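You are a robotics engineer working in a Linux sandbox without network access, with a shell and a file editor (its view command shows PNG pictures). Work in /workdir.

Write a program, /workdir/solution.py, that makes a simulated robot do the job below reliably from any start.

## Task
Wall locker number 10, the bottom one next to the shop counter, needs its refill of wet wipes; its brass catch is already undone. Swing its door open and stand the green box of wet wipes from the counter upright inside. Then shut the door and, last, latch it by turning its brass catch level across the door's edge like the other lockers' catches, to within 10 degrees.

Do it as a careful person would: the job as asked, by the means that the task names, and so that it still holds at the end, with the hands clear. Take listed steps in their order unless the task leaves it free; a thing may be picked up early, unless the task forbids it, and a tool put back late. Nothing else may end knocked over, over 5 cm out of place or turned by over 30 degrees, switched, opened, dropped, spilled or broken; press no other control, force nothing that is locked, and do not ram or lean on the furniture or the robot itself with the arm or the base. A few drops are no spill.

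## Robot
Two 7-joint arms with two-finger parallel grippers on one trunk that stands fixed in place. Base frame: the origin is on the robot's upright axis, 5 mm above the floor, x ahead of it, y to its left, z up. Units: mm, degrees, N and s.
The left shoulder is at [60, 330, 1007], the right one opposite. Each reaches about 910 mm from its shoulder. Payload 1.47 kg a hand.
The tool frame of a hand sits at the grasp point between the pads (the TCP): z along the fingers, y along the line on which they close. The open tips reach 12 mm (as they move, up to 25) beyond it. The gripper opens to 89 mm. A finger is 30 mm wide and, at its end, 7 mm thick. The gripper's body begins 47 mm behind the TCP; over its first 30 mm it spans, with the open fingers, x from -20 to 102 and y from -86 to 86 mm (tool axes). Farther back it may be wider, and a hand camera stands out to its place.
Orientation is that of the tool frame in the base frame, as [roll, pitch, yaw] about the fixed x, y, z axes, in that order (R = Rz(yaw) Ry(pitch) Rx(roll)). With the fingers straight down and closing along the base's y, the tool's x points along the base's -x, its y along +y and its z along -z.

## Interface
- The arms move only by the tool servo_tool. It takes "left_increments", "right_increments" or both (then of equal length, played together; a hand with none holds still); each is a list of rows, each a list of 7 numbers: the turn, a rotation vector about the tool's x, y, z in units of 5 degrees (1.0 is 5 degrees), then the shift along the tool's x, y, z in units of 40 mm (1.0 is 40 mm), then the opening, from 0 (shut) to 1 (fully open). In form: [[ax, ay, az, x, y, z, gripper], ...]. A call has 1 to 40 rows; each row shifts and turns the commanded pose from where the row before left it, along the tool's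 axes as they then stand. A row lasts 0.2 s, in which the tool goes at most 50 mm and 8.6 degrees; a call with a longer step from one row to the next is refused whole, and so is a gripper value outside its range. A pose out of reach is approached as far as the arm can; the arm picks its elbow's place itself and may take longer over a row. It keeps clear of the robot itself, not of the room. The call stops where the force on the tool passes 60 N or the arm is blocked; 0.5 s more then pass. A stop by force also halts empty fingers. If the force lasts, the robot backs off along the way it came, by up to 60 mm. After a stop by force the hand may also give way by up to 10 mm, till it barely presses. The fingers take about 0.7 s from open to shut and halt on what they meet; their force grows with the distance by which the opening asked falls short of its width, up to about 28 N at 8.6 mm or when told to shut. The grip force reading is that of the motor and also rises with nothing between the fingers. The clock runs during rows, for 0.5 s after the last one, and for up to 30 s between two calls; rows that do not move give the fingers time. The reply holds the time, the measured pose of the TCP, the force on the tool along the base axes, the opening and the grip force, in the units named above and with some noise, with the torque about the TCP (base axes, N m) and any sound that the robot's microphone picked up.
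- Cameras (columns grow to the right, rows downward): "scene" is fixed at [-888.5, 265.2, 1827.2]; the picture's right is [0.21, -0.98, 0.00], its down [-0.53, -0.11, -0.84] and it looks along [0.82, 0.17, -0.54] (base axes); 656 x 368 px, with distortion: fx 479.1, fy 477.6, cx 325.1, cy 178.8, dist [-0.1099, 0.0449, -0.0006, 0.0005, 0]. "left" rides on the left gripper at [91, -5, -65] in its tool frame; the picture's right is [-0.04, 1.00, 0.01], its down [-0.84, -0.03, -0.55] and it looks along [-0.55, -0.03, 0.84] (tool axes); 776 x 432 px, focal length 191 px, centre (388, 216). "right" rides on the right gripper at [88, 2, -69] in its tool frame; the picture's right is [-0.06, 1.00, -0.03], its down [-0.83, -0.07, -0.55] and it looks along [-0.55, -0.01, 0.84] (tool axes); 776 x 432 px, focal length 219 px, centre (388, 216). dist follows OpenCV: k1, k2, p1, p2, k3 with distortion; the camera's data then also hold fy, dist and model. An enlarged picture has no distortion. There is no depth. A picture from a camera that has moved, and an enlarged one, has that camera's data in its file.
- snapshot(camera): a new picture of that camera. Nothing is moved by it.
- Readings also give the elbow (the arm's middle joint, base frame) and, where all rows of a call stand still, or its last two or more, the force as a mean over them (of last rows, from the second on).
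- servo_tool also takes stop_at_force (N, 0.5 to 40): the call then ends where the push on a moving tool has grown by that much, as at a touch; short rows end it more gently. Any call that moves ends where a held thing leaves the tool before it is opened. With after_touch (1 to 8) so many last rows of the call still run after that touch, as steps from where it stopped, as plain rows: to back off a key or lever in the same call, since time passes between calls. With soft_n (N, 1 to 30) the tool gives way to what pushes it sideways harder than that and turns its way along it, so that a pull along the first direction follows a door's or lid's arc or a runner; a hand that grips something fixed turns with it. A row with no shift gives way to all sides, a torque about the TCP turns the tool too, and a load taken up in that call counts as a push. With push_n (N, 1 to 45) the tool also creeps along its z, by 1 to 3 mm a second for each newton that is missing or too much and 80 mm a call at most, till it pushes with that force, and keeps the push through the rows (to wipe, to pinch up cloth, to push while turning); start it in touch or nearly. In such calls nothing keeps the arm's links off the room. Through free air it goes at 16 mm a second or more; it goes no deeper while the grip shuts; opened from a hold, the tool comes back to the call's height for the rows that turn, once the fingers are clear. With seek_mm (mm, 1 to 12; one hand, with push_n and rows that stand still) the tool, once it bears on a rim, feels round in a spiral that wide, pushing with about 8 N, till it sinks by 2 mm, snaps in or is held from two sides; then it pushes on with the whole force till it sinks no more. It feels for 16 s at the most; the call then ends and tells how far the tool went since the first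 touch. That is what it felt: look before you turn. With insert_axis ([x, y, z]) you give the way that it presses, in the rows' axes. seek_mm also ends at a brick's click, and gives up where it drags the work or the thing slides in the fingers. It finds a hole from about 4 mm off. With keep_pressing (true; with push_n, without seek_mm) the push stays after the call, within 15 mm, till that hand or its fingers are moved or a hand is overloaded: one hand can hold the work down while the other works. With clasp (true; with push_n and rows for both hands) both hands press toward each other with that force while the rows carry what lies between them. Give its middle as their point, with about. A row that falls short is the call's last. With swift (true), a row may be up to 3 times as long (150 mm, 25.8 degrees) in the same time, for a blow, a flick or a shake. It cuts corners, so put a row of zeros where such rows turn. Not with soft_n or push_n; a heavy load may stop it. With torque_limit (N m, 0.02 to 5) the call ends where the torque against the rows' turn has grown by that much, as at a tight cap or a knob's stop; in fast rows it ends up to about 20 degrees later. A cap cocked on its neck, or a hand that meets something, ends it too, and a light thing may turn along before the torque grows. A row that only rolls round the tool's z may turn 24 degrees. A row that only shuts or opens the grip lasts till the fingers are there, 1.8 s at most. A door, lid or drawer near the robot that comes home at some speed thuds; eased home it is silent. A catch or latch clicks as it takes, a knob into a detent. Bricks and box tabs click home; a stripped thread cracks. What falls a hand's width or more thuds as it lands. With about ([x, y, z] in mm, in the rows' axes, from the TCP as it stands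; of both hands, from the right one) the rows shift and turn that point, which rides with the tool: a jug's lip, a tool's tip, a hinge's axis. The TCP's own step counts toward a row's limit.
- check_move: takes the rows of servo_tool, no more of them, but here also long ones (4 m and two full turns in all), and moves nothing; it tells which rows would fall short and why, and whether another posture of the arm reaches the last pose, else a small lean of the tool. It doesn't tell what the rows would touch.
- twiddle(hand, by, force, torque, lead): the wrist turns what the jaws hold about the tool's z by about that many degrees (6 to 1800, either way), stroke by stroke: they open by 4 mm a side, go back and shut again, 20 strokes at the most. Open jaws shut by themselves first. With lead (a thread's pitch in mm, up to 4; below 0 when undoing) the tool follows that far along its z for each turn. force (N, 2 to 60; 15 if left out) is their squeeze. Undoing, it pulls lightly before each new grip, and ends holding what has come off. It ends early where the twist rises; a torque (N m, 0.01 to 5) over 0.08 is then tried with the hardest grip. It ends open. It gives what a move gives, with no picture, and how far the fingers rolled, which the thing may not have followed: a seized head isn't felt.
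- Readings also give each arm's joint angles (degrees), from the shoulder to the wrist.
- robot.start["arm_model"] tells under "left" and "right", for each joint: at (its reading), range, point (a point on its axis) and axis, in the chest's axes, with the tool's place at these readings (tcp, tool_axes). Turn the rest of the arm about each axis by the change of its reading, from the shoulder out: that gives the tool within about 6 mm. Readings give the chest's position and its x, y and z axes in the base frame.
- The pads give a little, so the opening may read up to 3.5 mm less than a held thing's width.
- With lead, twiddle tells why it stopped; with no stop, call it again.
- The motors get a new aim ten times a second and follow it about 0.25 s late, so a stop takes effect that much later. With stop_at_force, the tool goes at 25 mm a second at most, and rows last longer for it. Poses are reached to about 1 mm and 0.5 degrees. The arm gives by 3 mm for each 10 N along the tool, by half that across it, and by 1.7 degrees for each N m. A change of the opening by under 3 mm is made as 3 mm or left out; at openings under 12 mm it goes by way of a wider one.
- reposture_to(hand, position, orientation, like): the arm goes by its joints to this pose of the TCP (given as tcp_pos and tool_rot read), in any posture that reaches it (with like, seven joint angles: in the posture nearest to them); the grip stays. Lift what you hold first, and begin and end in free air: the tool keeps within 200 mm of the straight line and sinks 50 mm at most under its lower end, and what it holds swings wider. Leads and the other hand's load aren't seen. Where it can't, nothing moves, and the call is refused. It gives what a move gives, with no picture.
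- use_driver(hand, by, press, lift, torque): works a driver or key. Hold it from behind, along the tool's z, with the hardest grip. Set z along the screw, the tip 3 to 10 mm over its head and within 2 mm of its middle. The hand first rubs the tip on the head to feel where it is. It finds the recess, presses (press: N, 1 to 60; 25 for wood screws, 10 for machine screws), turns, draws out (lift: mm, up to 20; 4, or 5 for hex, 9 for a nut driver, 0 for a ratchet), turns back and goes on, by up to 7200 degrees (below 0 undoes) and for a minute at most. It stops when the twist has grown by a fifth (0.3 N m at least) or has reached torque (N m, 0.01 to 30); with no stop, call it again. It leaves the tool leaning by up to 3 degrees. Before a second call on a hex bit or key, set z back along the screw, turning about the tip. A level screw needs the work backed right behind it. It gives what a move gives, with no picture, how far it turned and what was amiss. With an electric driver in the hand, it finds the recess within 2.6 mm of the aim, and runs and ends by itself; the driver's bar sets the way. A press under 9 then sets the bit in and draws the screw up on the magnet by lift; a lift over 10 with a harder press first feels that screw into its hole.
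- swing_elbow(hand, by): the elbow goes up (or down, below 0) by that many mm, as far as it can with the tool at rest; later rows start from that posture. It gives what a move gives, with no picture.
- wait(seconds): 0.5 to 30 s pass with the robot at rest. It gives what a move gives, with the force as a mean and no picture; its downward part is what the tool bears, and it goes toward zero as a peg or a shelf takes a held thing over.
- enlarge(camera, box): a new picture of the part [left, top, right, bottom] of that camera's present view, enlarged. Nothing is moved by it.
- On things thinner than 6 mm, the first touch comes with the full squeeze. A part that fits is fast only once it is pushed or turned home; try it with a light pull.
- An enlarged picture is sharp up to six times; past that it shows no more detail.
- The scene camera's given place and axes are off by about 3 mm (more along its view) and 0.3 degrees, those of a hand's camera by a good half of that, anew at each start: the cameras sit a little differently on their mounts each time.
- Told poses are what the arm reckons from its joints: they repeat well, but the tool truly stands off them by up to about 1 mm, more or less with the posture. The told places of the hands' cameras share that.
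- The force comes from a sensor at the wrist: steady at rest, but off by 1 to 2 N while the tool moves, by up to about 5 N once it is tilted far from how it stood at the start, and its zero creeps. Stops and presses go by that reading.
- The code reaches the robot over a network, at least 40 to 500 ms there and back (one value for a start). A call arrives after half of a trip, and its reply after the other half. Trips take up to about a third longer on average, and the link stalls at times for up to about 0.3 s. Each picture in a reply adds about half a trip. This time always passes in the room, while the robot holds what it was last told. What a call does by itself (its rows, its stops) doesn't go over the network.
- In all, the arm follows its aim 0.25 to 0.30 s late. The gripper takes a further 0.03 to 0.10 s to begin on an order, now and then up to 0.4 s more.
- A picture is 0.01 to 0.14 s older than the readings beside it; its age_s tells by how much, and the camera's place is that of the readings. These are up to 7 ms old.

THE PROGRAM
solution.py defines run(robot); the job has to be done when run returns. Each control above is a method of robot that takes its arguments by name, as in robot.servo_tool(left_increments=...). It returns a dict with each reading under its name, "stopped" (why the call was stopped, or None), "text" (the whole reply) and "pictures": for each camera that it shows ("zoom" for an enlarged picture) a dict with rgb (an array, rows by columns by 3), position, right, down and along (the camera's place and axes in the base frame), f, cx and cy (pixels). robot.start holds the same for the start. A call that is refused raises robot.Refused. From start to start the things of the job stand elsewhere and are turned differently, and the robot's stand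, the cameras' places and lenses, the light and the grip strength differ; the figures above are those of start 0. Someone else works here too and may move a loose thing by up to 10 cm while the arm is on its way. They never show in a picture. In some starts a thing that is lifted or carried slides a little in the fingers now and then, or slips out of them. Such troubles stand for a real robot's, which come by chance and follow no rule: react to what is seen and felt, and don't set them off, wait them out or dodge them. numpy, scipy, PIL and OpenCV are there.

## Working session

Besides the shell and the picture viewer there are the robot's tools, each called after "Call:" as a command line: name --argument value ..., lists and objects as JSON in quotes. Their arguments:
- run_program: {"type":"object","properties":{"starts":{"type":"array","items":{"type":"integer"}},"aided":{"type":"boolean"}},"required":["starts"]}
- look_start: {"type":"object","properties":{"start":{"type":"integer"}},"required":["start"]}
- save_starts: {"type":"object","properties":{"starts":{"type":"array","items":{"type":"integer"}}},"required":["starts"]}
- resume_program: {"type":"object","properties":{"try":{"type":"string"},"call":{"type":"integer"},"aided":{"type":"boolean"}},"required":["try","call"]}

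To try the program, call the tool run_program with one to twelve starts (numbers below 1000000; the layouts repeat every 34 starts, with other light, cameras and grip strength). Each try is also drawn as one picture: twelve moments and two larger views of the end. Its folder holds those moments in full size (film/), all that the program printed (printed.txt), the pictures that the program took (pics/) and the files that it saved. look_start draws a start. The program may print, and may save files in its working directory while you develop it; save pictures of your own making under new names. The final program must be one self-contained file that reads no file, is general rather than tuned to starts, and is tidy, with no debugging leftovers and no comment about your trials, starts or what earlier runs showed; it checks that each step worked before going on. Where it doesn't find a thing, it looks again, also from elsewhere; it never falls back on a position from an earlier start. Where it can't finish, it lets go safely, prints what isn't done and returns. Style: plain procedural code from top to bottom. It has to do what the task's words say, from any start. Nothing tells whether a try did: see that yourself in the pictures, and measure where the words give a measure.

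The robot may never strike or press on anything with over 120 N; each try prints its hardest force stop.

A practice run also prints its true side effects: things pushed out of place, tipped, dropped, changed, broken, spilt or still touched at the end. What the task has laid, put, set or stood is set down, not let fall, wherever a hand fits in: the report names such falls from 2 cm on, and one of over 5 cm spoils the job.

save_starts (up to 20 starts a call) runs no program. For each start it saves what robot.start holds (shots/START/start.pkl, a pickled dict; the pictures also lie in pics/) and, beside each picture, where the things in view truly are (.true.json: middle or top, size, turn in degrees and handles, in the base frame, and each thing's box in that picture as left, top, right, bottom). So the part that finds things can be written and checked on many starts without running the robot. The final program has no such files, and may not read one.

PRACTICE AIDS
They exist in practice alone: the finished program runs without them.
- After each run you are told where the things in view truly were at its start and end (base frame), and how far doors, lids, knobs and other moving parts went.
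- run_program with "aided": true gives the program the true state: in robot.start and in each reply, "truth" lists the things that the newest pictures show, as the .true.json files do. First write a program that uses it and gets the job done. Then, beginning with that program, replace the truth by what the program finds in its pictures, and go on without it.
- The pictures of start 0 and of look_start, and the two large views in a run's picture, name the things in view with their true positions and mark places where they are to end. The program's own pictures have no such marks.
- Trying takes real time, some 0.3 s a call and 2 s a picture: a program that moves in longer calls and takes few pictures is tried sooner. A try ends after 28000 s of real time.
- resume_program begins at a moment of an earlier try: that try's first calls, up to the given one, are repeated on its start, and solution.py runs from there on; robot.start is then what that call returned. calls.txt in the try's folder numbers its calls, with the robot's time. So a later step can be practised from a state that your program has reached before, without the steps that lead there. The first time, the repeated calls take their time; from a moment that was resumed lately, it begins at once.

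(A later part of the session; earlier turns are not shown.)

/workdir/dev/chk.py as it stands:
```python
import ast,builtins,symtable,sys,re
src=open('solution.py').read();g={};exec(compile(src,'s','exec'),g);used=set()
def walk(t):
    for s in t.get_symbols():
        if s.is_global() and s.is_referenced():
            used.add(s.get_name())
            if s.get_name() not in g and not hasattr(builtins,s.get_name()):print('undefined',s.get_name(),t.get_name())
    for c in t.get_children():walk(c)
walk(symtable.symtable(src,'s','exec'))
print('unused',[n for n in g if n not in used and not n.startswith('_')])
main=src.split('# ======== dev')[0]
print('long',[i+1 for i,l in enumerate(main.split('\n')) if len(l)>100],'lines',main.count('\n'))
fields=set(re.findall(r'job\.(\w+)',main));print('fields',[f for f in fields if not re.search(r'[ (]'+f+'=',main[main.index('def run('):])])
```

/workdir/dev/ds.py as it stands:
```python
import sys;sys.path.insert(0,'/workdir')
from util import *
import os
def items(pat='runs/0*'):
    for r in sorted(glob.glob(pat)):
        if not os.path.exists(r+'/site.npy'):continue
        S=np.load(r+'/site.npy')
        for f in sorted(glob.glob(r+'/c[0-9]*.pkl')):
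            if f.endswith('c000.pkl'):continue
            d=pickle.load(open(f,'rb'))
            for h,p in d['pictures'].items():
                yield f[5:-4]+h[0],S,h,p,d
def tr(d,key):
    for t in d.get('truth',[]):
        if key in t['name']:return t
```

```bash
cd /workdir && cat src/d_edges.py src/e_shapes.py src/f_look.py
```

```text
# ---------------------------------------------------------------- fitting outlines to pictures

SIDES = dict(zip(("+x", "+y", "+z", "-x", "-y", "-z"), np.r_[np.eye(3), -np.eye(3)]))
FREEDOMS = ("x", "y", "z", "roll", "pitch", "yaw", "length", "thickness")
HEADING_SCALE = 40  # pixels of distance that count as much as a radian between two edges


def paleness(red, green, blue):
    return np.minimum(red, green)


def darkness(red, green, blue):
    return 255 - (red + green + blue) / 2


def greenness(red, green, blue):
    shade = 500 * (green - np.maximum(red, blue)) / (green + 60)
    return cv2.morphologyEx(shade, cv2.MORPH_CLOSE, np.ones((5, 5)))  # closes up small print


def brassiness(red, green, blue):
    return 300 * (np.minimum(red, green) - blue) / (green + 60)


def edge_view(picture, shade, either_way=False):
    """A picture's camera and the straight edges that it shows in one shade.

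    An edge's heading tells which of its sides is the brighter one, unless it counts either way.
    """
    lens = np.array([[picture["f"], 0, picture["cx"] - 0.5],
                     [0, picture.get("fy", picture["f"]), picture["cy"] - 0.5], [0, 0, 1]])
    axes = np.array([picture[name] for name in ("right", "down", "along")])
    image = np.clip(shade(*np.moveaxis(picture["rgb"].astype(float), 2, 0)), 0, 255)
    if picture.get("dist") is not None:
        image = cv2.undistort(image, lens, np.array(picture["dist"], float))
    found = cv2.createLineSegmentDetector().detect(image.astype(np.uint8))[0]
    lines = np.reshape([] if found is None else found, (-1, 2, 2)).astype(float)
    lines = lines[np.linalg.norm(lines[:, 1] - lines[:, 0], axis=1) > 6]
    dots = [np.full((1, 4), 1e4)]
    for first, last in np.r_[lines, lines[:, ::-1]] if either_way else lines:
        heading = HEADING_SCALE * unit(last - first)
        dots.append(np.linspace([*first, *heading], [*last, *heading],
                                int(np.linalg.norm(last - first)) + 1))
    return SimpleNamespace(camera=lens @ np.c_[axes, -axes @ picture["position"]], lines=lines,
                           eye=np.r_[picture["position"], 1], focal=picture["f"], image=image,
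                           edges=cKDTree(np.concatenate(dots)))


def rims(low, high, faces, spacing, alike=""):
    """Short pieces of the rims of a block's faces: place, extent, own face and neighbouring face.

    A piece shows when its own face does, unless its neighbour looks alike and shows too.
    """
    middle, half, pieces = np.add(low, high) / 2, np.subtract(high, low) / 2, []
    for face, beside in itertools.product(faces.split(), SIDES):
        along = np.cross(SIDES[face], SIDES[beside]) * half
        count = int(np.ceil(2 * np.linalg.norm(along) / spacing))
        corner = middle + (SIDES[face] + SIDES[beside]) * half - along
        pieces += [(corner + along * (2 * k + 1) / count, 2 * along / count, SIDES[face],
                    SIDES[beside] * (beside in alike)) for k in range(count)]
    return np.array(pieces)


def outline_of(shade, *parts, grazing=0.0, either_way=False):
    """Rims that stand out in a shade. A face seen flatter than grazing (a sine) doesn't show."""
    places, extents, faces, neighbours = np.concatenate(parts).transpose(1, 0, 2)
    return SimpleNamespace(shade=shade, places=places, extents=extents, faces=faces,
                           neighbours=neighbours, grazing=grazing, either_way=either_way)


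def project(view, poses, points):
    """Where the points appear at each pose, and how far ahead of the camera they are."""
    seen = np.c_[points, np.ones(len(points))] @ np.swapaxes(view.camera @ poses, -1, -2)
    return seen[..., :2] / np.maximum(seen[..., 2:], 1), seen[..., 2]


def match(view, outline, poses, tolerance):
    """Pair the outline's pieces with edges up to that many mm away.

    Gives, for each pose and piece, its weight, how well it is matched, and the edge's dot.
    """
    spots, depth = project(view, poses, outline.places)
    strokes = project(view, poses, outline.places + outline.extents / 2)[0] - spots
    sight = unit(((np.linalg.inv(poses) @ view.eye)[:, None, :3] - outline.places)
                 * np.linalg.norm(poses[:, :3, :3], axis=1, keepdims=True))
    shown = (((sight * outline.faces).sum(-1) > outline.grazing)
             & ((sight * outline.neighbours).sum(-1) <= 1.5 * outline.grazing) & (depth > 20)
             & ((spots > 2) & (spots < np.array(view.image.shape[::-1]) - 3)).all(-1))
    radius = np.clip(tolerance * view.focal / np.maximum(depth, 20), 2, 40)
    nearest = np.zeros(shown.shape, int)
    nearest[shown] = view.edges.query(np.c_[spots[shown], HEADING_SCALE * unit(strokes[shown])],
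                                      distance_upper_bound=radius[shown].max(initial=0) + 12)[1]
    dots = view.edges.data[nearest % view.edges.n]
    miss = (((dots[..., :2] - spots) ** 2).sum(-1) / radius ** 2
            + ((dots[..., 2:] / HEADING_SCALE - unit(strokes)) ** 2).sum(-1) / 0.25 ** 2)
    return shown * np.sqrt(np.linalg.norm(strokes, axis=-1)), np.maximum(1 - miss, 0) ** 2, dots


def varied(frame, shape, changes):
    """Poses of a thing that sits in the frame with that shape, after each row of changes."""
    motions = np.tile(np.eye(4), (len(changes), 1, 1))
    motions[:, :3, :3] = Rotation.from_rotvec(np.radians(changes[:, 3:6])).as_matrix()
    motions[:, :3, :3] *= 1 + changes[:, None, [6, 7, 6]] / 100
    motions[:, :3, 3] = changes[:, :3]
    return frame @ motions @ shape


def trials(**ranges):
    """Every combination of the given changes."""
    return np.array(list(itertools.product(*[ranges.get(name, [0.0]) for name in FREEDOMS])))


def agreement(views, outline, poses, tolerance):
    """For each pose, a score and the share of the outline in view that is matched."""
    pairs = [match(view, outline, poses, tolerance) for view in views]
    shown = sum(weight.sum(1) for weight, _, _ in pairs)
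    found = sum((weight * good).sum(1) for weight, good, _ in pairs)
    return found - 0.2 * shown, found / (shown + 10)


def fit(pictures, outline, frame, guesses, tolerances, shape=np.eye(4), **spreads):
    """Find the pose at which an outline agrees best with the pictures.

    The best few guesses are refined by least squares while the tolerance shrinks.
    The spreads tell how far each freedom is expected to change, in mm, degrees or percent.
    """
    views = [edge_view(picture, outline.shade, outline.either_way) for picture in pictures]
    spread = np.array([spreads.get(name, 1e-6) for name in FREEDOMS])
    scores = [agreement(views, outline, varied(frame, shape, part), tolerances[0])[0]
              for part in np.array_split(guesses, len(guesses) // 500 + 1)]
    changes = guesses[np.argsort(-np.concatenate(scores))[:30]]
    for tolerance in np.pad(np.geomspace(*tolerances, 10), (0, 4), "edge"):
        poses = varied(frame, shape, changes)
        probes = np.array([varied(frame, shape, changes + step / 100) for step in np.diag(spread)])
        stiffness, pull = np.eye(8), -changes / spread
        for view in views:
            weight, good, dots = match(view, outline, poses, tolerance)
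            across = unit(dots[..., [3, 2]] * (1, -1)) * np.sqrt(weight * good / 4)[..., None]
            spots = project(view, poses, outline.places)[0]
            rates = 100 * ((project(view, probes, outline.places)[0] - spots) * across).sum(-1)
            stiffness = stiffness + np.einsum("ikn,jkn->kij", rates, rates)
            pull = pull + np.einsum("ikn,kn->ki", rates, ((dots[..., :2] - spots) * across).sum(-1))
        changes = changes + spread * np.linalg.solve(stiffness, pull[..., None])[..., 0]
    poses = varied(frame, shape, changes)
    scores, shares = agreement(views, outline, poses, tolerances[1])
    best = np.argmax(scores - ((changes / spread) ** 2).sum(1) / 2)
    return SimpleNamespace(pose=poses[best], share=shares[best], score=scores[best],
                           **dict(zip(FREEDOMS, changes[best])))


# ---------------------------------------------------------------- what things look like

def door_rims(column, row, spacing):
    return rims(*np.add(DOOR_LEAF, (0, -COLUMN_PITCH * column, ROW_PITCH * row)), "-x", spacing)


EVERY_SIDE = " ".join(SIDES)
FINGERS = outline_of(darkness, *[rims((-14.6, y, -26.3), (14.4, y + 8.3, 10.8), "+x +y -y", 4,
                                      EVERY_SIDE) for y in (44.4, -52.7)])
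DOORS_FROM_AFAR = outline_of(paleness, *[door_rims(*place, 45) for place in np.ndindex(3, 3)])
ALL_DOORS = outline_of(paleness, *[door_rims(*place, 20) for place in np.ndindex(3, 3)])
OTHER_DOORS = outline_of(paleness, *[door_rims(*place, 20) for place in np.ndindex(3, 3)][1:])
SHUT_DOOR = outline_of(paleness, door_rims(0, 0, 12))
SWUNG_DOOR = outline_of(paleness, rims(*DOOR_LEAF, "-x +x", 12), either_way=True)
BRASS_CATCH = outline_of(
    brassiness,
    rims((-4.5, -10, -6.5), (-0.5, 37, 6.5), "-x +y -y +z -z", 3, EVERY_SIDE),    # bar
    rims((-24.5, -10, -2.3), (-8, 10, 2.3), "-x +y -y +z -z", 3, EVERY_SIDE))     # fin
WIPES_BOX = outline_of(  # in shares of the box's size
    greenness,
    rims((-0.49, -0.49, 0.33), (0.49, 0.49, 0.5), "+z +y -y", 0.09, "+x -x +y -y +z"),
    rims((-0.49, -0.49, -0.493), (0.49, 0.49, -0.36), "-z +y -y", 0.09, "+x -x +y -y -z"),
    rims((-0.49, -0.49, -0.493), (0.49, 0.49, 0.5), "+x -x", 0.09, "+z -z"),
    rims((-0.49, 0.364, -0.4), (0.49, -0.364, -0.208), "+x -x", 0.09),  # bar code, inside out
    grazing=0.16)


# ---------------------------------------------------------------- looking

def check_mount(job, camera, picture):
    """Learn from the open fingers how far a hand's camera sits from its told place."""
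    if camera in HANDS and opening_of(job, camera) > FULL_OPENING - 1:
        steps = (-3, 0, 3)
        fingers = fit([picture], FINGERS, tool_of(job, camera), trials(x=steps, y=steps, z=steps),
                      (3, 2.5), x=1.5, y=1.5, z=1.5)
        if fingers.share > job.mounts[camera].share:
            job.mounts[camera] = fingers


def corrected(job, camera, picture):
    """The picture with its camera's true place, and without the hand's palm."""
    if camera not in HANDS:
        return picture
    tool, mount = tool_of(job, camera), job.mounts[camera]
    position = picture["position"] - tool[:3, :3] @ (mount.x, mount.y, mount.z)
    palm = moved(tool, (30, 0, -47)) - position
    rows = picture["cy"] + picture["f"] * (palm @ picture["down"]) / max(palm @ picture["along"], 1)
    return dict(picture, position=position, rgb=picture["rgb"][:max(int(rows), 100)])


def look(job, camera):
    picture = note(job, job.robot.snapshot(camera=camera))["pictures"][camera]
    check_mount(job, camera, picture)
    return corrected(job, camera, picture)


def look_closely(job, camera, picture, point, radius):
    """Enlarge the part of a camera's picture that lies round a point, if that is in view."""
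    right, down, along = (picture[axis] @ (point - picture["position"])
                          for axis in ("right", "down", "along"))
    scale, size = picture["f"] / max(along, 1), picture["rgb"].shape[1::-1]
    spot = np.array([picture["cx"] + scale * right, picture["cy"] + scale * down])
    box = np.clip([spot - scale * radius, spot + scale * radius], 0, size).astype(int)
    if along < 30 or (box[1] - box[0]).min() < scale * radius:
        return picture
    reply = note(job, job.robot.enlarge(camera=camera, box=box.ravel().tolist()))
    return corrected(job, camera, reply["pictures"]["zoom"])


def room_heading(pictures):
    """The heading, between 0 and 90 degrees, along or across which most level edges run."""
    headings, votes = np.arange(0, 180, 0.25), 0
    ways = np.array([np.cos(np.radians(headings)), np.sin(np.radians(headings))])
    for view in (edge_view(picture, paleness) for picture in pictures):
        first, last = np.insert(view.lines, 2, 1, axis=2).transpose(1, 0, 2)
        planes = unit(np.cross(first, last) @ view.camera[:, :3])
        votes += (np.maximum(np.linalg.norm(last - first, axis=1) - 15, 0)
                  @ np.exp(-(planes[:, :2] @ ways / 0.01) ** 2))
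    return headings[np.argmax(votes.reshape(2, -1).sum(0))]


def find_lockers(job):
    """Search the four walls for the bank of doors, anywhere within the arms' reach."""
    pictures, span = [], range(-294, 295, 21)
    for camera, picture in job.robot.start["pictures"].items():
        check_mount(job, camera, picture)
        pictures.append(corrected(job, camera, picture))
    for _ in range(4):
        walls = room_heading(pictures) + np.arange(0, 360, 90)
        bank = max((fit(pictures, DOORS_FROM_AFAR, turn("z", wall) @ shift(620, 420, 1040),
                        trials(x=span, y=span, z=(-10, 10)), (25, 5), x=300, y=300, z=15, yaw=0.3)
                    for wall in walls), key=lambda found: found.score)
        if bank.score > 55:
            job.site = bank.pose
            return
        for hand in HANDS:
            roll = -45 * np.sign(joints_of(job, hand)[6])
            glide(job, hand, [tool_of(job, hand) @ turn("z", roll)], stop_at_force=4)
        pictures += [look(job, camera) for camera in ("scene", *HANDS)]
    raise Stuck("could not find the lockers")


def sight_locker(job, hand):
    """Measure where the lockers are and how door 10 and its catch stand. Returns what showed."""
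    picture, seen = look(job, hand), set()
    steps, spread = np.arange(-1, 1.1, 0.5) * (job.doubt + 7), job.doubt + 3
    bank = fit([picture], OTHER_DOORS if job.door > DOOR_SHUT else ALL_DOORS,
               job.site @ shift(*CATCH), trials(x=steps, y=steps, z=steps), (6, 2),
               np.linalg.inv(shift(*CATCH)), x=spread, y=spread, z=spread, yaw=spread / 25)
    if bank.score > 120:
        job.site, job.doubt = bank.pose, 0
        seen.add("lockers")
    for outline, widest in ((SHUT_DOOR, 9), (SWUNG_DOOR, 92)):
        door = fit([picture], outline, job.site, trials(yaw=range(-widest, 2)), (6, 3),
                   yaw=90, x=1, y=1, z=1)
        if door.share > 0.5:
            job.door = max(-door.yaw, 0)
            seen.add("door")
            break
    if job.door < 20:
        pivot = job.site @ shift(*CATCH)
        catch = fit([look_closely(job, hand, picture, pivot[:3, 3], 75)], BRASS_CATCH, pivot,
                    trials(roll=range(-10, 101, 5)), (3, 1.5), roll=90, x=1, y=1, z=1)
        if catch.share > 0.3:
            job.catch = catch.roll
            seen.add("catch")
    return seen


def viewpoint(job, target, pitches):
    """Bring a free hand to where it looks at a point of the locker frame, each time anew."""
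    options = [([job.site @ shift(*target) @ turn("z", heading) @ turn("y", pitch) @ LEVEL_TOOL
                 @ turn("z", roll) @ shift(z=-distance)],
                0.2 * abs(heading) + job.random.uniform(0, 10))
               for heading, pitch, roll, distance in itertools.product(
                   (-20, 0, 20, 40), pitches, range(0, 360, 60), (190, 250))]
    stages = [(obstacles(job) + [(job.site, *OVER_COUNTER)], hand_balls(FULL_OPENING))]
    strokes = [s for hand in free_hands(job) for s in plan_strokes(job, hand, options, stages)]
    return line_up(job, strokes, "a place to look from", FULL_OPENING).hand


def survey_locker(job):
    """Look at locker 10 from a little way off, and from elsewhere till all of it has shown."""
    missing = {"lockers", "door", "catch"}
    for _ in range(4):
        hand = viewpoint(job, (0, -230, 130), (-10, 10, 30))
        missing -= sight_locker(job, hand)
        if not missing:
            return
        park(job, other(hand))
    if job.doubt:
        raise Stuck("could not see the lockers from nearby")


def sight_standing_box(job, picture, near, way, swivel, stretch):
    """Find the box upright on the counter or in the locker. False if it doesn't show.

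    It may differ from the pose near by that way (mm), swivel (degrees) and stretch (percent).
    """
    local = np.linalg.inv(job.site) @ near
    foot = (job.site @ shift(*local[:2, 3], COUNTER_TOP if local[1, 3] > 0 else LOCKER_FLOOR)
            @ turn("z", np.degrees(np.arctan2(-local[0, 1], local[1, 1]))))
    steps, angles = range(-way, way + 1, 14), range(-swivel, swivel + 1, 8)
    box = fit([picture], WIPES_BOX, foot, trials(x=steps, y=steps, yaw=angles), (12, 2),
              np.diag([*job.box_size, 1]) @ shift(z=0.5),
              x=way, y=way, z=1.5, yaw=2 * swivel, length=stretch, thickness=2 * stretch)
    if box.share < 0.4:
        return False
    job.box_size = np.linalg.norm(box.pose[:3, :3], axis=0)
    job.box = box.pose / (*job.box_size, 1)
    return True


def sight_box(job, hand):
    """Look with a hand's camera where the box stands or how it sits in the fingers."""
    if not job.holder:
        return sight_standing_box(job, look(job, hand), job.box, 105, 12, 0.8)
    pictures = [look(job, camera) for camera in HANDS if camera in (hand, job.holder)]
    tool, steps = tool_of(job, job.holder), range(-20, 21, 10)
    box = fit(pictures, WIPES_BOX, tool, trials(x=steps, z=steps, pitch=range(-72, 73, 6)), (10, 2),
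              job.box @ np.diag([*job.box_size, 1]),
              x=4, y=1, z=4, roll=1, pitch=15, yaw=1, thickness=0.7)
    if box.share < 0.4:
        return False
    job.box = np.linalg.inv(tool) @ box.pose
    job.box[:3, :3] = Rotation.from_matrix(unit(job.box[:3, :3].T).T).as_matrix()
    return True


def spot_box(job, camera):
    """Look closely at the largest green patch on the counter. False if it isn't the box."""
    picture = look(job, camera)
    view = edge_view(picture, greenness)
    _, _, stats, middles = cv2.connectedComponentsWithStats((view.image > 50).astype(np.uint8))
    level = job.site @ shift(z=COUNTER_TOP + 0.7 * job.box_size[2])
    patches = []
    for middle, pixels in zip(middles[1:], stats[1:, cv2.CC_STAT_AREA]):
        *place, nearness = np.linalg.solve((view.camera @ level)[:, [0, 1, 3]], (*middle, 1))
        x, y = place / nearness
        if nearness > 0 and -800 < x < 300 and 100 < y < 700:
            patches.append((pixels / (nearness * view.focal) ** 2, x, y))
    if not patches:
        return False
    near = level @ shift(*max(patches)[1:])
    return sight_standing_box(job, look_closely(job, camera, picture, near[:3, 3], 190),
                              near, 56, 88, 3)


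def find_box(job):
    if spot_box(job, "scene"):
        return
    for hand in HANDS:
        park(job, hand)
    for x in (-150, -300, -50):
        if (spot_box(job, "scene")
                or spot_box(job, viewpoint(job, (x, 200, COUNTER_TOP + 120), (20, 40, 60)))):
            return
    raise Stuck("could not find the box standing on the counter")
```

```bash
cd /workdir && cat src/g_box.py; cat dev/spy.py dev/wrap.py dev/b.sh; ls runs | tail -20; ls runs/024_start122 | head -30
```

```text
# ---------------------------------------------------------------- handling the box

SLANTS = (7, -7, 14, -14, 21, -21, 28, -28)


def box_grasps(job, pitches, anchors, slants):
    """Grasps across the box's thickness, in the box's frame.

    An anchor is how far the fingers aim in from the box's end and down from its top.
    A slant turns the jaws against the box about the upright, as far as their opening allows.
    """
    half, grasps = job.box_size / 2, []
    palm = np.array([(x, y, -47) for x in range(-24, 25, 12) for y in range(-44, 45, 11)]
                    + [(x, y, -60) for x in (72, 110) for y in (-20, 20)])
    sides = half * np.array(list(itertools.product(np.linspace(-1, 1, 41), (-1, 1),
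                                                   np.linspace(-1, 1, 31))))
    for pitch, (inward, below), slant, roll in itertools.product(pitches, anchors, slants,
                                                                 (0, 180)):
        aim = (shift(inward - half[0], 0, half[2] - below) @ turn("z", slant) @ turn("y", pitch)
               @ LEVEL_TOOL @ turn("z", roll))
        for depth in range(4, -15, -2):
            x, y, z = moved(np.linalg.inv(aim @ shift(z=depth)), sides).T
            between = (np.abs(x) < 16) & (z < 13)
            if len(set(sides[between, 1])) < 2:
                break
            span = np.ptp(y[between])
            tool = aim @ shift(0, y[between].min() + span / 2, depth)
            bite = min((half - np.abs(tool[:3, 3])).min(),
                       *(-z[between & (sides[:, 1] * side > 0)].min() + 18 for side in (1, -1)))
            if (span < FULL_OPENING - 5 and bite > 14
                    and block_distance(moved(tool, palm), [(np.eye(4), -half, half)]).min() > 7):
                cost = 1.5 * abs(slant) + 1.5 * max(24 - bite, 0) + 2 * max(span - 78, 0)
                grasps += [SimpleNamespace(tool=turn("z", end) @ tool, slant=slant, cost=cost)
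                           for end in (0, 180)]
                break
    return grasps


def backed(tool, back, up=0.0):
    return shift(z=up) @ tool @ shift(z=-back)


def swivelled(pose, angle):
    """The pose turned about the upright line through it."""
    return shift(*pose[:3, 3]) @ turn("z", angle) @ shift(*-pose[:3, 3]) @ pose


def pick_path(job, grasp, low):
    """Look, come near, grasp, turn the box toward the jaws and lift it in two steps.

    A low path comes straight in, for an arm that has to pass under the lockers.
    """
    tool = job.box @ grasp.tool
    steepness = -tool[2, 2]
    back = 110 - 45 * steepness
    return [backed(tool, back, 8 if low else 72 - back * steepness), backed(tool, 50, 8), tool,
            swivelled(tool, 7 * np.sign(grasp.slant)),
            backed(tool, 0, 25), backed(tool, 0, 30 if low else 70)]


def take_hold(job, hand, box):
    """Note that the box now sits squarely between the jaws of this hand."""
    held = np.linalg.inv(tool_of(job, hand)) @ box
    squaring = np.eye(4)
    squaring[:3, :3] = Rotation.from_rotvec(
        np.cross(held[:3, 1], (0, np.sign(held[1, 1]), 0))).as_matrix()
    job.holder, job.box = hand, squaring @ held
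    job.box[1, 3] = 0


def grip_squarely(job, hand, slant):
    """Grip the standing box. Where it jams at a slant, turn it on the spot and grip again."""
    tool = tool_of(job, hand)
    for _ in range(5):
        if not squeeze(job, hand):
            return False
        excess = opening_of(job, hand) - job.box_size[1]
        if excess < 2 or not slant:
            break
        angle = np.sign(slant) * min(1.3 * excess, 7)
        glide(job, hand, [shift(z=2) @ swivelled(tool, angle)], speed=40)
        set_grip(job, hand, FULL_OPENING)
        glide(job, hand, [tool], speed=60)
    return excess < 5 and squeeze(job, hand)


def least_cost(strokes):
    return min((stroke.cost for stroke in strokes), default=150)


def plan_picking(job):
    """Strokes that pick up the box. Awkward ones are only looked for if there is no easy one."""
    room, on_tool = obstacles(job, box=False), hand_balls(FULL_OPENING)
    stages = [(room + [(job.site, *OVER_COUNTER)], on_tool)] + [(room, on_tool)] * 5
    strokes = []
    for slants, slack in (((0,), 0), (SLANTS, 0), ((0, *SLANTS), 4)):
        grasps = box_grasps(job, (0, 10, 20, 30, 40, 52, 66, 82),
                            ((24, 20), (26, 36), (26, 58), (44, 28), (58, 26)), slants)
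        styles = list(itertools.product(grasps, (False, True)))
        options = [(pick_path(job, grasp, low), grasp.cost + 10 * low + 5 * slack)
                   for grasp, low in styles]
        for hand in HANDS:
            for stroke in plan_strokes(job, hand, options, stages, slack=slack):
                stroke.style = styles[stroke.option]
                strokes.append(stroke)
        if least_cost(strokes) < 25 + 2 * max(slants):
            break
    return strokes


def approach_box(job, hand, path, stages):
    """Bring the open jaws round the box, looking twice on the way. False if that fails."""
    start = tool_of(job, hand)
    for step, allowed in ((1, 30), (2, 12)):
        aimed = path()[2]
        if not (sight_box(job, hand) and np.linalg.norm((path()[2] - aimed)[:3, 3]) < allowed
                and can_follow(job, hand, path()[1:], stages[1:])
                and not glide(job, hand, path()[1:step + 1], stop_at_force=6)):
            glide(job, hand, [start], speed=60)
            return False
    return True


def let_go(job, hand, way_out):
    set_grip(job, hand, FULL_OPENING)
    glide(job, hand, way_out, speed=60)


def lift_box(job, hand, poses, unloaded):
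    """Lift the box in steps, and grip it harder if it proves heavy."""
    for pose in poses:
        glide(job, hand, [pose], speed=50)
        weight = unloaded[2] - force_on(job, hand)[2]
        if job.hold_force < min(3.5 * weight, FIRM_GRIP):
            job.hold_force = min(4 * weight, FIRM_GRIP)
            squeeze(job, hand)
        check_hold(job)


def pick_up_box(job):
    if job.box is None:
        find_box(job)
    stroke = line_up(job, plan_picking(job), "the box", FULL_OPENING)
    hand, (grasp, low) = stroke.hand, stroke.style
    if approach_box(job, hand, lambda: pick_path(job, grasp, low), stroke.stages):
        path, unloaded = pick_path(job, grasp, low), force_on(job, hand)
        if grip_squarely(job, hand, grasp.slant):
            take_hold(job, hand, job.box)
            with contextlib.suppress(Slipped):
                lift_box(job, hand, [shift(z=6) @ path[2], *path[4:]], unloaded)
        if not job.holder:
            let_go(job, hand, [backed(tool_of(job, hand), 50, 8), path[0]])
    if not job.holder:
        job.box = None


def locker_options(job, grasp):
    """Paths that carry the box into the locker, set it down and draw the hand out."""
    length, thickness, height = job.box_size
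    facing = turn("z", 0 if grasp[0, 2] > 0 else 180)
    options = []
    for angle, depth, lift in itertools.product(range(-15, 61, 15), (32, 22), (18, 10)):
        cos, sin = np.cos(np.radians(angle)), np.sin(np.radians(angle))
        extent = length * cos + thickness * abs(sin)
        spot = shift(depth + extent / 2, -136 + 55 * sin, LOCKER_FLOOR + height / 2)
        held = turn("z", angle) @ facing @ grasp
        for slope in {0, np.tan(np.radians(angle / 2))}:
            carry = [shift(-back, -back * slope, lift) @ spot @ held
                     for back in np.linspace(depth + extent + 30, 0, 5)]
            leave = [shift(-back * cos, -back * sin, 3) @ spot @ held for back in (50, 110)]
            options.append(([job.site @ pose for pose in (*carry, spot @ held, *leave)],
                            0.25 * abs(angle) + (32 - depth) + (18 - lift)))
    return options


def counter_options(job, grasp):
    """Paths that lower the box onto a free part of the counter and draw the hand back."""
    tools = [job.site @ shift(x, 210, COUNTER_TOP + job.box_size[2] / 2) @ turn("z", angle) @ grasp
             for x in (-140, -70, 0) for angle in range(0, 360, 20)]
    return [([*(backed(tool, 0, up) for up in np.linspace(50, 0, 6)),
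              backed(tool, 50, 8), backed(tool, 100, 8)], 0) for tool in tools]


def plan_placing(job, hand, options, door=None, tries=30):
    room = obstacles(job, door=door, box=False)
    stages = ([(room, hand_balls(job.box_size[1]))] * 5 + [(room, hand_balls(FULL_OPENING))] * 3)
    return plan_strokes(job, hand, options, stages, tries)


def straight_in(tool):
    return [backed(tool, back) for back in (110, 50, 0)]


def plan_handover(job):
    """Strokes of the free hand that take the box, each with the holder's stroke as its offer."""
    giver, taker, held = job.holder, other(job.holder), np.linalg.inv(job.box)
    grasps = [grasp for grasp in box_grasps(job, (10, 20, 30), ((26, 36), (26, 58)), (0,))
              if np.linalg.norm((grasp.tool - held)[:3, 3]) > 40]
    for grasp in grasps:
        grasp.cost += least_cost(plan_placing(job, taker, locker_options(job, grasp.tool),
                                              max(job.door, DOOR_OPEN - 2), 12))
    spots = [shift(x, y, z) @ turn("z", angle) for x in (280, 370) for y in (-120, 0, 120)
             for z in (1080, 1220) for angle in range(0, 360, 30)]
    leftward = 1 if taker == "right" else -1
    spots = [spot for spot in spots
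             if any((spot @ (grasp.tool - held))[1, 2] * leftward > 0.1 for grasp in grasps)]
    room, on_tool = obstacles(job, box=False), hand_balls(FULL_OPENING)
    closing = np.r_[on_tool, on_tool + (0, 0, 18, 0)]  # fingers reach farther as they close
    offers, takes = {}, []
    for offer in plan_strokes(job, giver, [(straight_in(spot @ held)[::-1], 0) for spot in spots],
                              [(room, np.r_[on_tool, box_balls(job, job.box)])]
                              + [(room, on_tool)] * 2):
        offers.setdefault(offer.option, offer)
    for offer in list(offers.values())[:30]:
        options = [(straight_in(spots[offer.option] @ grasp.tool), grasp.cost + offer.cost)
                   for grasp in grasps]
        for take in plan_strokes(job, taker, options, [(room, closing)] * 3,
                                 other_joints=offer.track[0])[:1]:
            take.offer, take.grasp = offer, grasps[take.option]
            takes.append(take)
    return takes


def hand_over(job):
    """Pass the box to the other hand, in a grasp that fits into the locker if there is one."""
    giver, taker = job.holder, other(job.holder)
    sight_box(job, giver)
    set_grip(job, taker, FULL_OPENING)
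    for take in best_first(job, plan_handover(job))[:6]:
        if (park(job, taker) and travel(job, giver, take.offer.track[0])
                and travel(job, taker, take.track[0])):
            break
    else:
        raise Trouble("found no way to pass the box to the other hand")
    if not approach_box(job, taker, lambda: straight_in(box_pose(job) @ take.grasp.tool),
                        take.stages):
        return
    if squeeze(job, taker) and opening_of(job, taker) < opening_of(job, giver) + 4:
        take_hold(job, taker, box_pose(job))
    idle = other(job.holder)
    set_grip(job, idle, FULL_OPENING)
    check_hold(job)
    glide(job, idle, [backed(tool_of(job, idle), 110)], speed=80)
    check_hold(job)


def lower_box(job, hand, course, stages):
    """Carry the box along its course and lower it till it stands. False if that fails.

    It looks twice how the box sits in the fingers, and makes up for any sliding.
    """
    for first, allowed in ((0, 30), (4, 15)):
        sight_box(job, hand)
        poses = course[first:] @ np.linalg.inv(job.box)
        if (np.linalg.norm((poses[0] - tool_of(job, hand))[:3, 3]) > allowed
                or not can_follow(job, hand, poses, stages[first:])
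                or glide(job, hand, poses[:-3], stop_at_force=6)):
            return False
        check_hold(job)
    return bool(glide(job, hand, [shift(z=-12) @ poses[-3]], speed=10, stop_at_force=3))


def set_box_down(job, strokes):
    """Stand the box at the end of a stroke and look where it stands. A failure leaves it held."""
    stroke = line_up(job, strokes, "a place for the box")
    hand, course = stroke.hand, stroke.poses @ job.box
    with contextlib.suppress(Slipped):
        if not lower_box(job, hand, course, stroke.stages):
            check_hold(job)
            here = tool_of(job, hand)
            way_out = (stroke.poses[0] - here)[:3, 3]
            glide(job, hand, [shift(z=way_out[2]) @ here, shift(*way_out) @ here], speed=60)
            return
    job.box, job.holder = course[5], None
    let_go(job, hand, course[6:] @ np.linalg.inv(course[5]) @ tool_of(job, hand))
    if not sight_box(job, hand):
        job.box = None


def stow_box(job):
    """Stand the box in the locker, and see that it stands upright and clear of the door."""
    sight_box(job, job.holder)
    strokes = plan_placing(job, job.holder, locker_options(job, np.linalg.inv(job.box)))
    if not strokes:
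        hand_over(job)
        return
    set_box_down(job, strokes)
    for _ in range(3):
        if job.box is None:
            picture = look(job, viewpoint(job, (90, -130, 80), (-10, 10)))
            sight_standing_box(job, picture, job.site @ shift(90, -130), 70, 88, 1)
    if job.box is not None and not job.holder:
        edges = moved(np.linalg.inv(job.site) @ job.box, corners(-job.box_size, job.box_size) / 2)
        job.stowed = edges[:, 0].min() > 4




# ======== development only ========
import pickle as _pk, time as _tm
np.set_printoptions(precision=1,suppress=True,linewidth=220)
def true_site(truth):
    T={t['name']:t for t in truth}
    o=np.array(T['locker ten door']['pivot']);P=[];Q=[]
    off={'ten':(0,0),'eleven':(1,0),'twelve':(2,0),'seven':(0,1),'eight':(1,1),'nine':(2,1),'four':(0,2),'five':(1,2)}
    for n,(i,j) in off.items():
        t=T.get(f'locker {n} door')
        if t and abs(t['now'])<.2:
            for k,l in (('pivot',(0,0)),('centre',(5.5,-133.))):
                P.append(t[k][:2]);Q.append((l[0],l[1]-290*i))
            P.append(t['handles'][0][:2]);Q.append((-20.6,-228.2-290*i))
        elif t: P.append(t['pivot'][:2]);Q.append((0,-290*i))
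        t=T.get(f'locker {n} catch')
        if t: P.append(t['pivot'][:2]);Q.append((-0.7,-277.2-290*i))
    P=np.array(P);Q=np.array(Q);p=P-P.mean(0);q=Q-Q.mean(0)
    S=turn('z',np.degrees(np.arctan2((q[:,0]*p[:,1]-q[:,1]*p[:,0]).sum(),(p*q).sum())))
    o[:2]=P.mean(0)-S[:2,:2]@Q.mean(0);S[:3,3]=o
    return S
JOB=[None];TS=[None]
class Spy:
    def __init__(s,robot):
        s.robot=robot;s.start=robot.start;s.Refused=robot.Refused;s.n=0;s.last={k:v for k,v in robot.start.items() if k!='pictures'}
        if 'truth' in robot.start:TS[0]=true_site(robot.start['truth']);np.save('site.npy',TS[0])
        _pk.dump(dict(robot.start),open('c000.pkl','wb'))
    def __getattr__(s,name):
        def call(**k):
            s.n+=1
            try: r=getattr(s.robot,name)(**k)
            except s.Refused as e:
                print(f'  #{s.n} {name} REFUSED {e}',{a:np.array(b) for a,b in k.items() if 'incr' not in a});raise
            s.last.update({a:b for a,b in r.items() if a!='pictures'})
            job=JOB[0];S=np.linalg.inv(TS[0]) if TS[0] is not None else np.linalg.inv(job.site) if job is not None and job.site is not None else np.eye(4)
            h=k.get('hand') or ('left' if 'left_increments' in k else 'right' if 'right_increments' in k else None)
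            if r.get('pictures'):
                _pk.dump(dict(s.last,pictures=r['pictures'],args=k,state={a:getattr(job,a,None) for a in 'site door catch box box_size holder stowed mounts'.split()}),open(f'c{s.n:03d}.pkl','wb'));print(f'  #{s.n} {name} {k}')
            elif h and h+'_tcp_pos' in r:
                ex=[l for l in r['text'].split('\n') if not l.startswith(('left_','right_','t:','chest')) and 'joints allow' not in l]
                tr=' '.join(f"{t['name'][11:]}={t['now']}" for t in r.get('truth',[]) if ' ten ' in t['name'])
                q=np.array(r[h+'_joint angles'])
                dv=f"dev {np.abs(q-k['like']).max():.0f}" if 'like' in k else f"n{len(k.get(h+'_increments',[]))}"
                print(f"  #{s.n} {name[:5]} {h[0]} t{r['t']:.0f} {dv} p{moved(S,r[h+'_tcp_pos'])} F{S[:3,:3]@r[h+'_wrist_force']} T{(100*S[:3,:3]@r[h+'_torque']).round().astype(int)} w{r[h+'_gripper_width']}/{r[h+'_grip_force']} {tr}",*([r['stopped'].split(':')[-1].split(';')[0]] if r['stopped'] else []),*[e for e in ex if not e.startswith('stopped')])
            return r
        return call
def _trace(name):
    f=globals()[name]
    def g(job,*a,**k):
        JOB[0]=job
        print('>',name,*[x for x in a if isinstance(x,(str,int,float))]);t=_tm.process_time()
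        r=f(job,*a,**k)
        if isinstance(r,SimpleNamespace): print('<',name,r.hand,r.option,(lambda s:(s[0].slant,round(np.degrees(np.arcsin(-s[0].tool[2,2]))),s[0].tool[:3,3].round().tolist(),s[1]) if s and hasattr(s[0],'slant') else s)(getattr(r,'style','')),round(r.cost))
        elif r is not None and not r: print('<',name,'FALSE')
        return r
    g.__name__=name
    globals()[name]=g
for _n in 'find_lockers survey_locker pick_up_box hand_over stow_box set_box_down lower_box swing_door turn_catch line_up travel approach_box can_follow grip_squarely sight_box spot_box put_box_back'.split():_trace(_n)
_fit=fit
def _tr(key):
    for t in JOB[0].readings.get('truth',[]):
        if key in t['name']:return t
def fit(pictures,outline,*a,**k):
    f=_fit(pictures,outline,*a,**k);n=[n for n,v in globals().items() if v is outline][0];e=''
    if TS[0] is not None:
        Si=np.linalg.inv(TS[0])
        if 'DOORS' in n:P=Si@f.pose;e=f"{moved(P,(0,-250,100))-(0,-250,100)} {np.degrees(P[1,0]):.2f}"
        elif 'DOOR' in n and _tr('ten door'):e=f"{-f.yaw-_tr('ten door')['now']:.1f}"
        elif 'CATCH' in n and _tr('ten catch'):e=f"{f.roll-_tr('ten catch')['now']:.1f}"
        elif 'BOX' in n and _tr('wipes'):
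            B=_tr('wipes');sz=np.linalg.norm(f.pose[:3,:3],axis=0);R=f.pose[:3,:3]/sz
            e=f"{Si[:3,:3]@(f.pose[:3,3]-B['centre'])} yaw {(np.degrees(np.arctan2(R[1,0],R[0,0]))-B['yaw']+90)%180-90:.1f} size {(sz-B['size'])[:2]} tilt {np.degrees(np.arccos(min(1,R[2,2]))):.0f}/{B['tilt']}"
    print(f"  = {n} sh {f.share:.2f} sc {f.score:.0f}",np.array([getattr(f,q) for q in FREEDOMS if q in k]),'ERR '+e if e else '')
    return f
_run=run
def run(robot):
    import sys,io
    out=sys.stdout;sys.stdout=buf=io.StringIO()
    try:_run(Spy(robot))
    finally:
        sys.stdout=out;open('log.txt','w').write(buf.getvalue())
        L=buf.getvalue().split('\n')
        print(' | '.join(l[:70] for l in L if l and not l.startswith(('  ','> travel','> line_up','< line_up','> can_f','> approach','> grip','> s','> find','> lower'))))
cat src/*.py dev/spy.py dev/wrap.py > solution.py; python dev/chk.py
019_start103
019_start106
020_start103
020_start106
021_start103
022_start103
023_start104
023_start106
023_start109
023_start115
023_start116
023_start118
024_start119
024_start120
024_start121
024_start122
024_start123
024_start124
024_start125
024_start126
c000.pkl
c008.pkl
c009.pkl
c010.pkl
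c011.pkl
c018.pkl
c020.pkl
c037.pkl
c043.pkl
c044.pkl
c046.pkl
c047.pkl
c069.pkl
c070.pkl
c077.pkl
c078.pkl
c079.pkl
c090.pkl
c091.pkl
c093.pkl
c094.pkl
c111.pkl
c119.pkl
c121.pkl
c126.pkl
calls.txt
film
film.png
log.txt
pics
```

```bash
cd /workdir && grep -v '^  #' runs/024_start122/log.txt | cut -c1-170 | tail -90; cat dev/w0.py; cat dev/fake.py | head -60
```

```text
> can_follow right
> grip_squarely right 0
> hand_over
> sight_box right
  = WIPES_BOX sh 0.88 sc 140 [ 0.1 -0.3  0.6 -0.  -0.5  0.3 -0.8] ERR [ 0.2  0.4 -1.2] yaw -0.6 size [ 1.4 -1.3] tilt 1/1
> travel right
> travel left
> approach_box left
> sight_box left
  = FINGERS sh 0.34 sc 20 [-0.7  1.4  0.9] 
  = WIPES_BOX sh 0.79 sc 220 [ 0.4  0.5  0.8 -0.2  0.3 -0.3 -0.8] ERR [ 0.1 -0.3 -1.9] yaw 0.3 size [ 1.4 -1.3] tilt 0/1
> can_follow left
> sight_box left
  = FINGERS sh 0.38 sc 25 [-0.3  1.6  0.9] 
  = WIPES_BOX sh 0.80 sc 238 [ 0.   0.1 -0.1 -0.1 -0.  -0.3 -0.9] ERR [ 0.3  0.4 -1.8] yaw 0.6 size [ 1.4 -1.4] tilt 0/1
> can_follow left
> swing_door 84.0
> line_up the door's knob 50.0
> travel right
> can_follow right
< line_up right 151 (270, 0, 50) 61
  = ALL_DOORS sh 0.70 sc 235 [-1.1 -0.4 -0.1 -0.3] ERR [ 0.4 -0.4 -1.5] -0.21
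  = SHUT_DOOR sh 0.91 sc 101 [ 0.5 -0.2 -0.1 -0.2] ERR 0.2
  = BRASS_CATCH sh 0.40 sc 34 [ 0.1 -0.9  1.8 91.6] ERR 1.6
> can_follow right
  = OTHER_DOORS sh 0.22 sc 15 [-0.8 -0.7  2.1  0. ] ERR [-0.4 -1.   0.7] -0.18
  = SHUT_DOOR sh 0.53 sc 73 [ -2.   -0.9   0.7 -84.7] ERR -0.0
> stow_box
> sight_box left
  = WIPES_BOX sh 0.92 sc 119 [-0.4  0.2  0.3  0.1  0.5 -0.  -0.9] ERR [ 0.5  0.3 -1.8] yaw 0.7 size [ 1.4 -1.9] tilt 1/0
> hand_over
> sight_box left
  = WIPES_BOX sh 0.91 sc 118 [-0.  -0.   0.   0.   0.   0.  -0.9] ERR [ 0.5  0.3 -1.8] yaw 0.7 size [ 1.4 -1.9] tilt 1/0
> travel right
> travel left
> travel right
> approach_box right
> sight_box right
  = FINGERS sh 0.24 sc 7 [-3.   3.5  1.3] 
  = WIPES_BOX sh 0.77 sc 178 [ 0.3 -0.2 -0.8  0.  -0.1 -0.1 -1.3] ERR [-0.2 -0.2 -1.7] yaw -0.0 size [ 1.4 -2.2] tilt 0/0
> can_follow right
> sight_box right
  = FINGERS sh 0.22 sc 4 [-3.4 -2.2 -0.3] 
  = WIPES_BOX sh 0.82 sc 210 [ 0.3  0.2 -0.1  0.   0.1 -0.  -1.7] ERR [-0.2 -0.2 -1.3] yaw 0.0 size [ 1.4 -2.4] tilt 0/0
> can_follow right
> stow_box
> sight_box right
  = WIPES_BOX sh 0.89 sc 127 [-0.4  0.4  0.8 -0.1 -0.8  0.1  0.9] ERR [-1.6 -0.2  0.4] yaw 0.0 size [ 1.4 -1.5] tilt 1/0
> set_box_down
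> line_up a place for the box
> travel right
> can_follow right
< line_up right 13  16
> lower_box right
> sight_box right
  = WIPES_BOX sh 0.93 sc 134 [ 0.3 -0.1 -0.3  0.2 -0.2  0.   1.1] ERR [1.2 0.5 0.7] yaw 0.2 size [ 1.4 -1.4] tilt 0/0
> can_follow right
> sight_box right
  = WIPES_BOX sh 0.93 sc 133 [-0.3 -0.4 -0.2  0.1 -0.1  0.2  1.2] ERR [ 1.4 -0.6  0.6] yaw -0.3 size [ 1.4 -1.3] tilt 0/1
> can_follow right
> sight_box right
  = FINGERS sh 0.40 sc 27 [ 1.3  0.  -4.3] 
  = WIPES_BOX sh 0.77 sc 90 [ 3.3 -0.9  0.6  1.1 -0.6  2.3] ERR [-2.2 -0.3 -0.5] yaw 0.6 size [ 0.6 -0.6] tilt 0/0
> swing_door 0
> line_up the door's knob 50.0
Trying again: found no clear way to the door's knob
> swing_door 0
> line_up the door's knob 50.0
Trying again: found no clear way to the door's knob
> swing_door 0
> line_up the door's knob 50.0
Trying again: found no clear way to the door's knob
> swing_door 0
> line_up the door's knob 50.0
Trying again: found no clear way to the door's knob
> swing_door 0
> line_up the door's knob 50.0
Trying again: found no clear way to the door's knob
> swing_door 0
> line_up the door's knob 50.0
Trying again: found no clear way to the door's knob
> swing_door 0
> line_up the door's knob 50.0
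Trying again: found no clear way to the door's knob
> swing_door 0
> line_up the door's knob 50.0
Trying again: found no clear way to the door's knob
Stopping: gave up on the step shut_door
> put_box_back
Not done: the door is not shut, the catch is not latched
from ds import *
import time,collections
uproject=project
np.set_printoptions(precision=1,suppress=True,linewidth=200)
for f in sorted(glob.glob('src/*.py')):exec(open(f).read())
C=pickle.load(open('dev/calib.pkl','rb'))
def tool(d,h):
    P=shift(*d[h+'_tcp_pos']);P[:3,:3]=Rotation.from_euler('xyz',d[h+'_tool_rot'],True).as_matrix();return P
def fixed(name,h,p,d):
    st=name.split('/')[0].split('start')[1]
    off=C.get((st,h))
    m=(d.get('state') or {}).get('mounts')
    if m and h in m:off=np.array([m[h].x,m[h].y,m[h].z])
    return p if off is None else dict(p,position=p['position']-tool(d,h)[:3,:3]@off)
def item(name):
    run,c=name.split('/');d=pickle.load(open(f'runs/{run}/{c[:4]}.pkl','rb'));h={'l':'left','r':'right','s':'scene','z':'zoom'}[c[4]]
    return np.load(f'runs/{run}/site.npy'),h,fixed(name,h,d['pictures'][h],d),d
def crop(im,u,z,r):
    return cv2.getRectSubPix(im,(2*r,2*r),(float(int(u[0]*z))+.5,float(int(u[1]*z))+.5))
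def draw(p,outline,pose,tol,z=1,lines=True,gamma=.7,r=0,at=(0,0,0)):
    view=edge_view(p,outline.shade,outline.either_way);rgb=p['rgb']
    if p.get('dist') is not None:rgb=cv2.undistort(rgb,np.array([[p['f'],0,p['cx']-.5],[0,p['fy'],p['cy']-.5],[0,0,1]]),np.array(p['dist']))
    im=cv2.resize((255*(rgb/255)**gamma).astype(np.uint8),None,fx=z,fy=z,interpolation=cv2.INTER_CUBIC)
    q=lambda u:tuple(int(v) for v in np.round(((u+.5)*z-.5)*16))
    if lines:
        for a,b in view.lines:cv2.line(im,q(a),q(b),(0,120,255),1,16,4)
    w,g,_=match(view,outline,pose[None],tol)
    u=project(view,pose[None],outline.places)[0][0]
    for k in np.flatnonzero(w[0]):cv2.circle(im,q(u[k]),28,(255,255,0) if g[0,k]>.3 else (255,0,0),-1,16,4)
    return crop(im,project(view,pose[None],np.array([at]))[0][0,0],z,r) if r else im
def resid(p,outline,pose,tol):
    view=edge_view(p,outline.shade,outline.either_way);w,g,dots=match(view,outline,pose[None],tol)
    u=project(view,pose[None],outline.places)[0][0]
    out=unit(np.cross(outline.extents,outline.faces))
    v=project(view,pose[None],outline.places+out/np.linalg.norm(pose[:3,:3],axis=0))[0][0]-u
    n=unit(dots[0][:,[3,2]]*(1,-1))
    return ((dots[0][:,:2]-u)*n).sum(1)/((v*n).sum(1)+1e-9),(w[0]>0)&(g[0]>.2),np.abs((v*n).sum(1)),w[0]>0,out
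def report(RS,outline,fold=(),least=.5):
    out=RS[0][4];key=[]
    for o,q,f in zip(out.copy(),outline.places.copy(),outline.faces.copy()):
        for a in fold:
            if q[a]<0:o[a]*=-1;q[a]*=-1;f[a]*=-1
        key.append((tuple(f+0),round(abs(f)@q,3),tuple(o.round()+0),round(abs(o)@q,3)))
    for k in sorted(set(key)):
        sel=np.array([q==k for q in key]);r=np.concatenate([x[0][x[1]&sel&(x[2]>least)] for x in RS]);n=sum((x[3]&sel&(x[2]>least)).sum() for x in RS)
        if len(r):print(np.array(k[0]),k[1],np.array(k[2]),k[3],len(r),n,np.percentile(r,[10,50,90]))
import sys,time,glob;sys.path[:0]=['/workdir','/workdir/dev']
import util
exec(''.join(open(f).read() for f in sorted(glob.glob('/workdir/src/*.py'))))
np.set_printoptions(precision=1,suppress=True,linewidth=220)
class Fake:
    class Refused(Exception):pass
    def __init__(s,n):
        s.start,s.T=util.load(n);s.r={k:v for k,v in s.start.items() if k!='pictures'};s.arms={h:build_arm(s.start,h) for h in HANDS};s.hops=0;s.sh=0;s.job=None
        for h in HANDS:s.set(h,np.array(s.r[h+'_joint angles']))
    def set(s,h,q):
        T=tool_at(s.arms[h],q);s.r.update({h+'_joint angles':q,h+'_tcp_pos':T[:3,3],h+'_tool_rot':Rotation.from_matrix(T[:3,:3]).as_euler('xyz',True),'stopped':None,'text':''})
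    def reposture_to(s,hand,position,orientation,like):
        s.hops+=1;s.set(hand,np.array(like));return dict(s.r)
    def wait(s,seconds):return dict(s.r)
    def servo_tool(s,**k):
        h='left' if 'left_increments' in k else 'right';q=np.array(s.r[h+'_joint angles']);T=tool_at(s.arms[h],q)
        for row in k[h+'_increments']:
            D=shift(*np.array(row[3:6])*40);D[:3,:3]=Rotation.from_rotvec(np.radians(row[:3])*5).as_matrix();T=T@D
            q=reach(s.arms[h],q[None],T[None],10)[0][0]
        s.set(h,q);w=row[6]*89
        if w==0:
            w=s.r[h+'_gripper_width']
            w={89:s.job.box_size[1],50:22,30:6}.get(round(w),w)
        s.r[h+'_grip_force']=0
        if w==6:s.turned=1
        if 55<w<89 and w<s.job.box_size[1]:s.r[h+'_grip_force']=3*(s.job.box_size[1]-w);w=s.job.box_size[1]
        s.r[h+'_gripper_width']=w
        if k.get('stop_at_force')==3:s.r['stopped']='touch'
        return dict(s.r)
MOVE=[None]
def find_lockers(job):
    o,R,a=util.frame(job.robot.T);job.site=shift(*o)@turn('z',a);job.robot.job=job
def find_box(job):
    if job.box is not None:return
    B=job.robot.T['wet wipes box'];job.box=shift(*B['centre'])@turn('z',B['yaw']);job.box_size=sz=np.array(B['size'])
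    rng=MOVE[0]
    while rng:
        a=rng.uniform(0,6.28);m=shift(*rng.uniform(40,100)*np.array([np.cos(a),np.sin(a)]))@np.linalg.inv(job.site)@job.box@turn('z',rng.uniform(-15,15));c=moved(m,corners(-sz/2,sz/2))
        if c[:,1].min()<115 or c[:,1].max()>(275 if c[:,0].max()>-215 else 360) or c[:,0].min()<-330: continue
        job.box=job.site@m;break
def sight_box(job,hand):return True
def sight_locker(job,hand,*a):
    if getattr(job.robot,'turned',0):job.catch=0
    return True
def box_is_stowed(job,hand):return True
LOG=[]
def _trace(name):
    f=globals()[name]
    def g(job,*a,**k):
        r=f(job,*a,**k)
        if isinstance(r,SimpleNamespace): LOG.append(f"{a[1].split()[-1]}:{r.hand[0]}{round(r.cost)}".replace(' ',''))
        elif r is False: LOG.append('!'+name)
        elif name=='hand_over':
            g=np.linalg.inv(job.box);LOG.append(f'HO{round(np.degrees(np.arcsin(-g[2,2])))}{"du"[int(g[2,0]>0)]}')
        elif name=='grip_squarely':LOG.append(f'sl{a[1]:.0f}')
        elif name=='hop':job.robot.sh+=not elbow_is_up(a[1])
        return r
    globals()[name]=g
for _n in 'hand_over line_up travel follow_route can_follow hop grip_squarely'.split():_trace(_n)
_pt=plan_travel
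```

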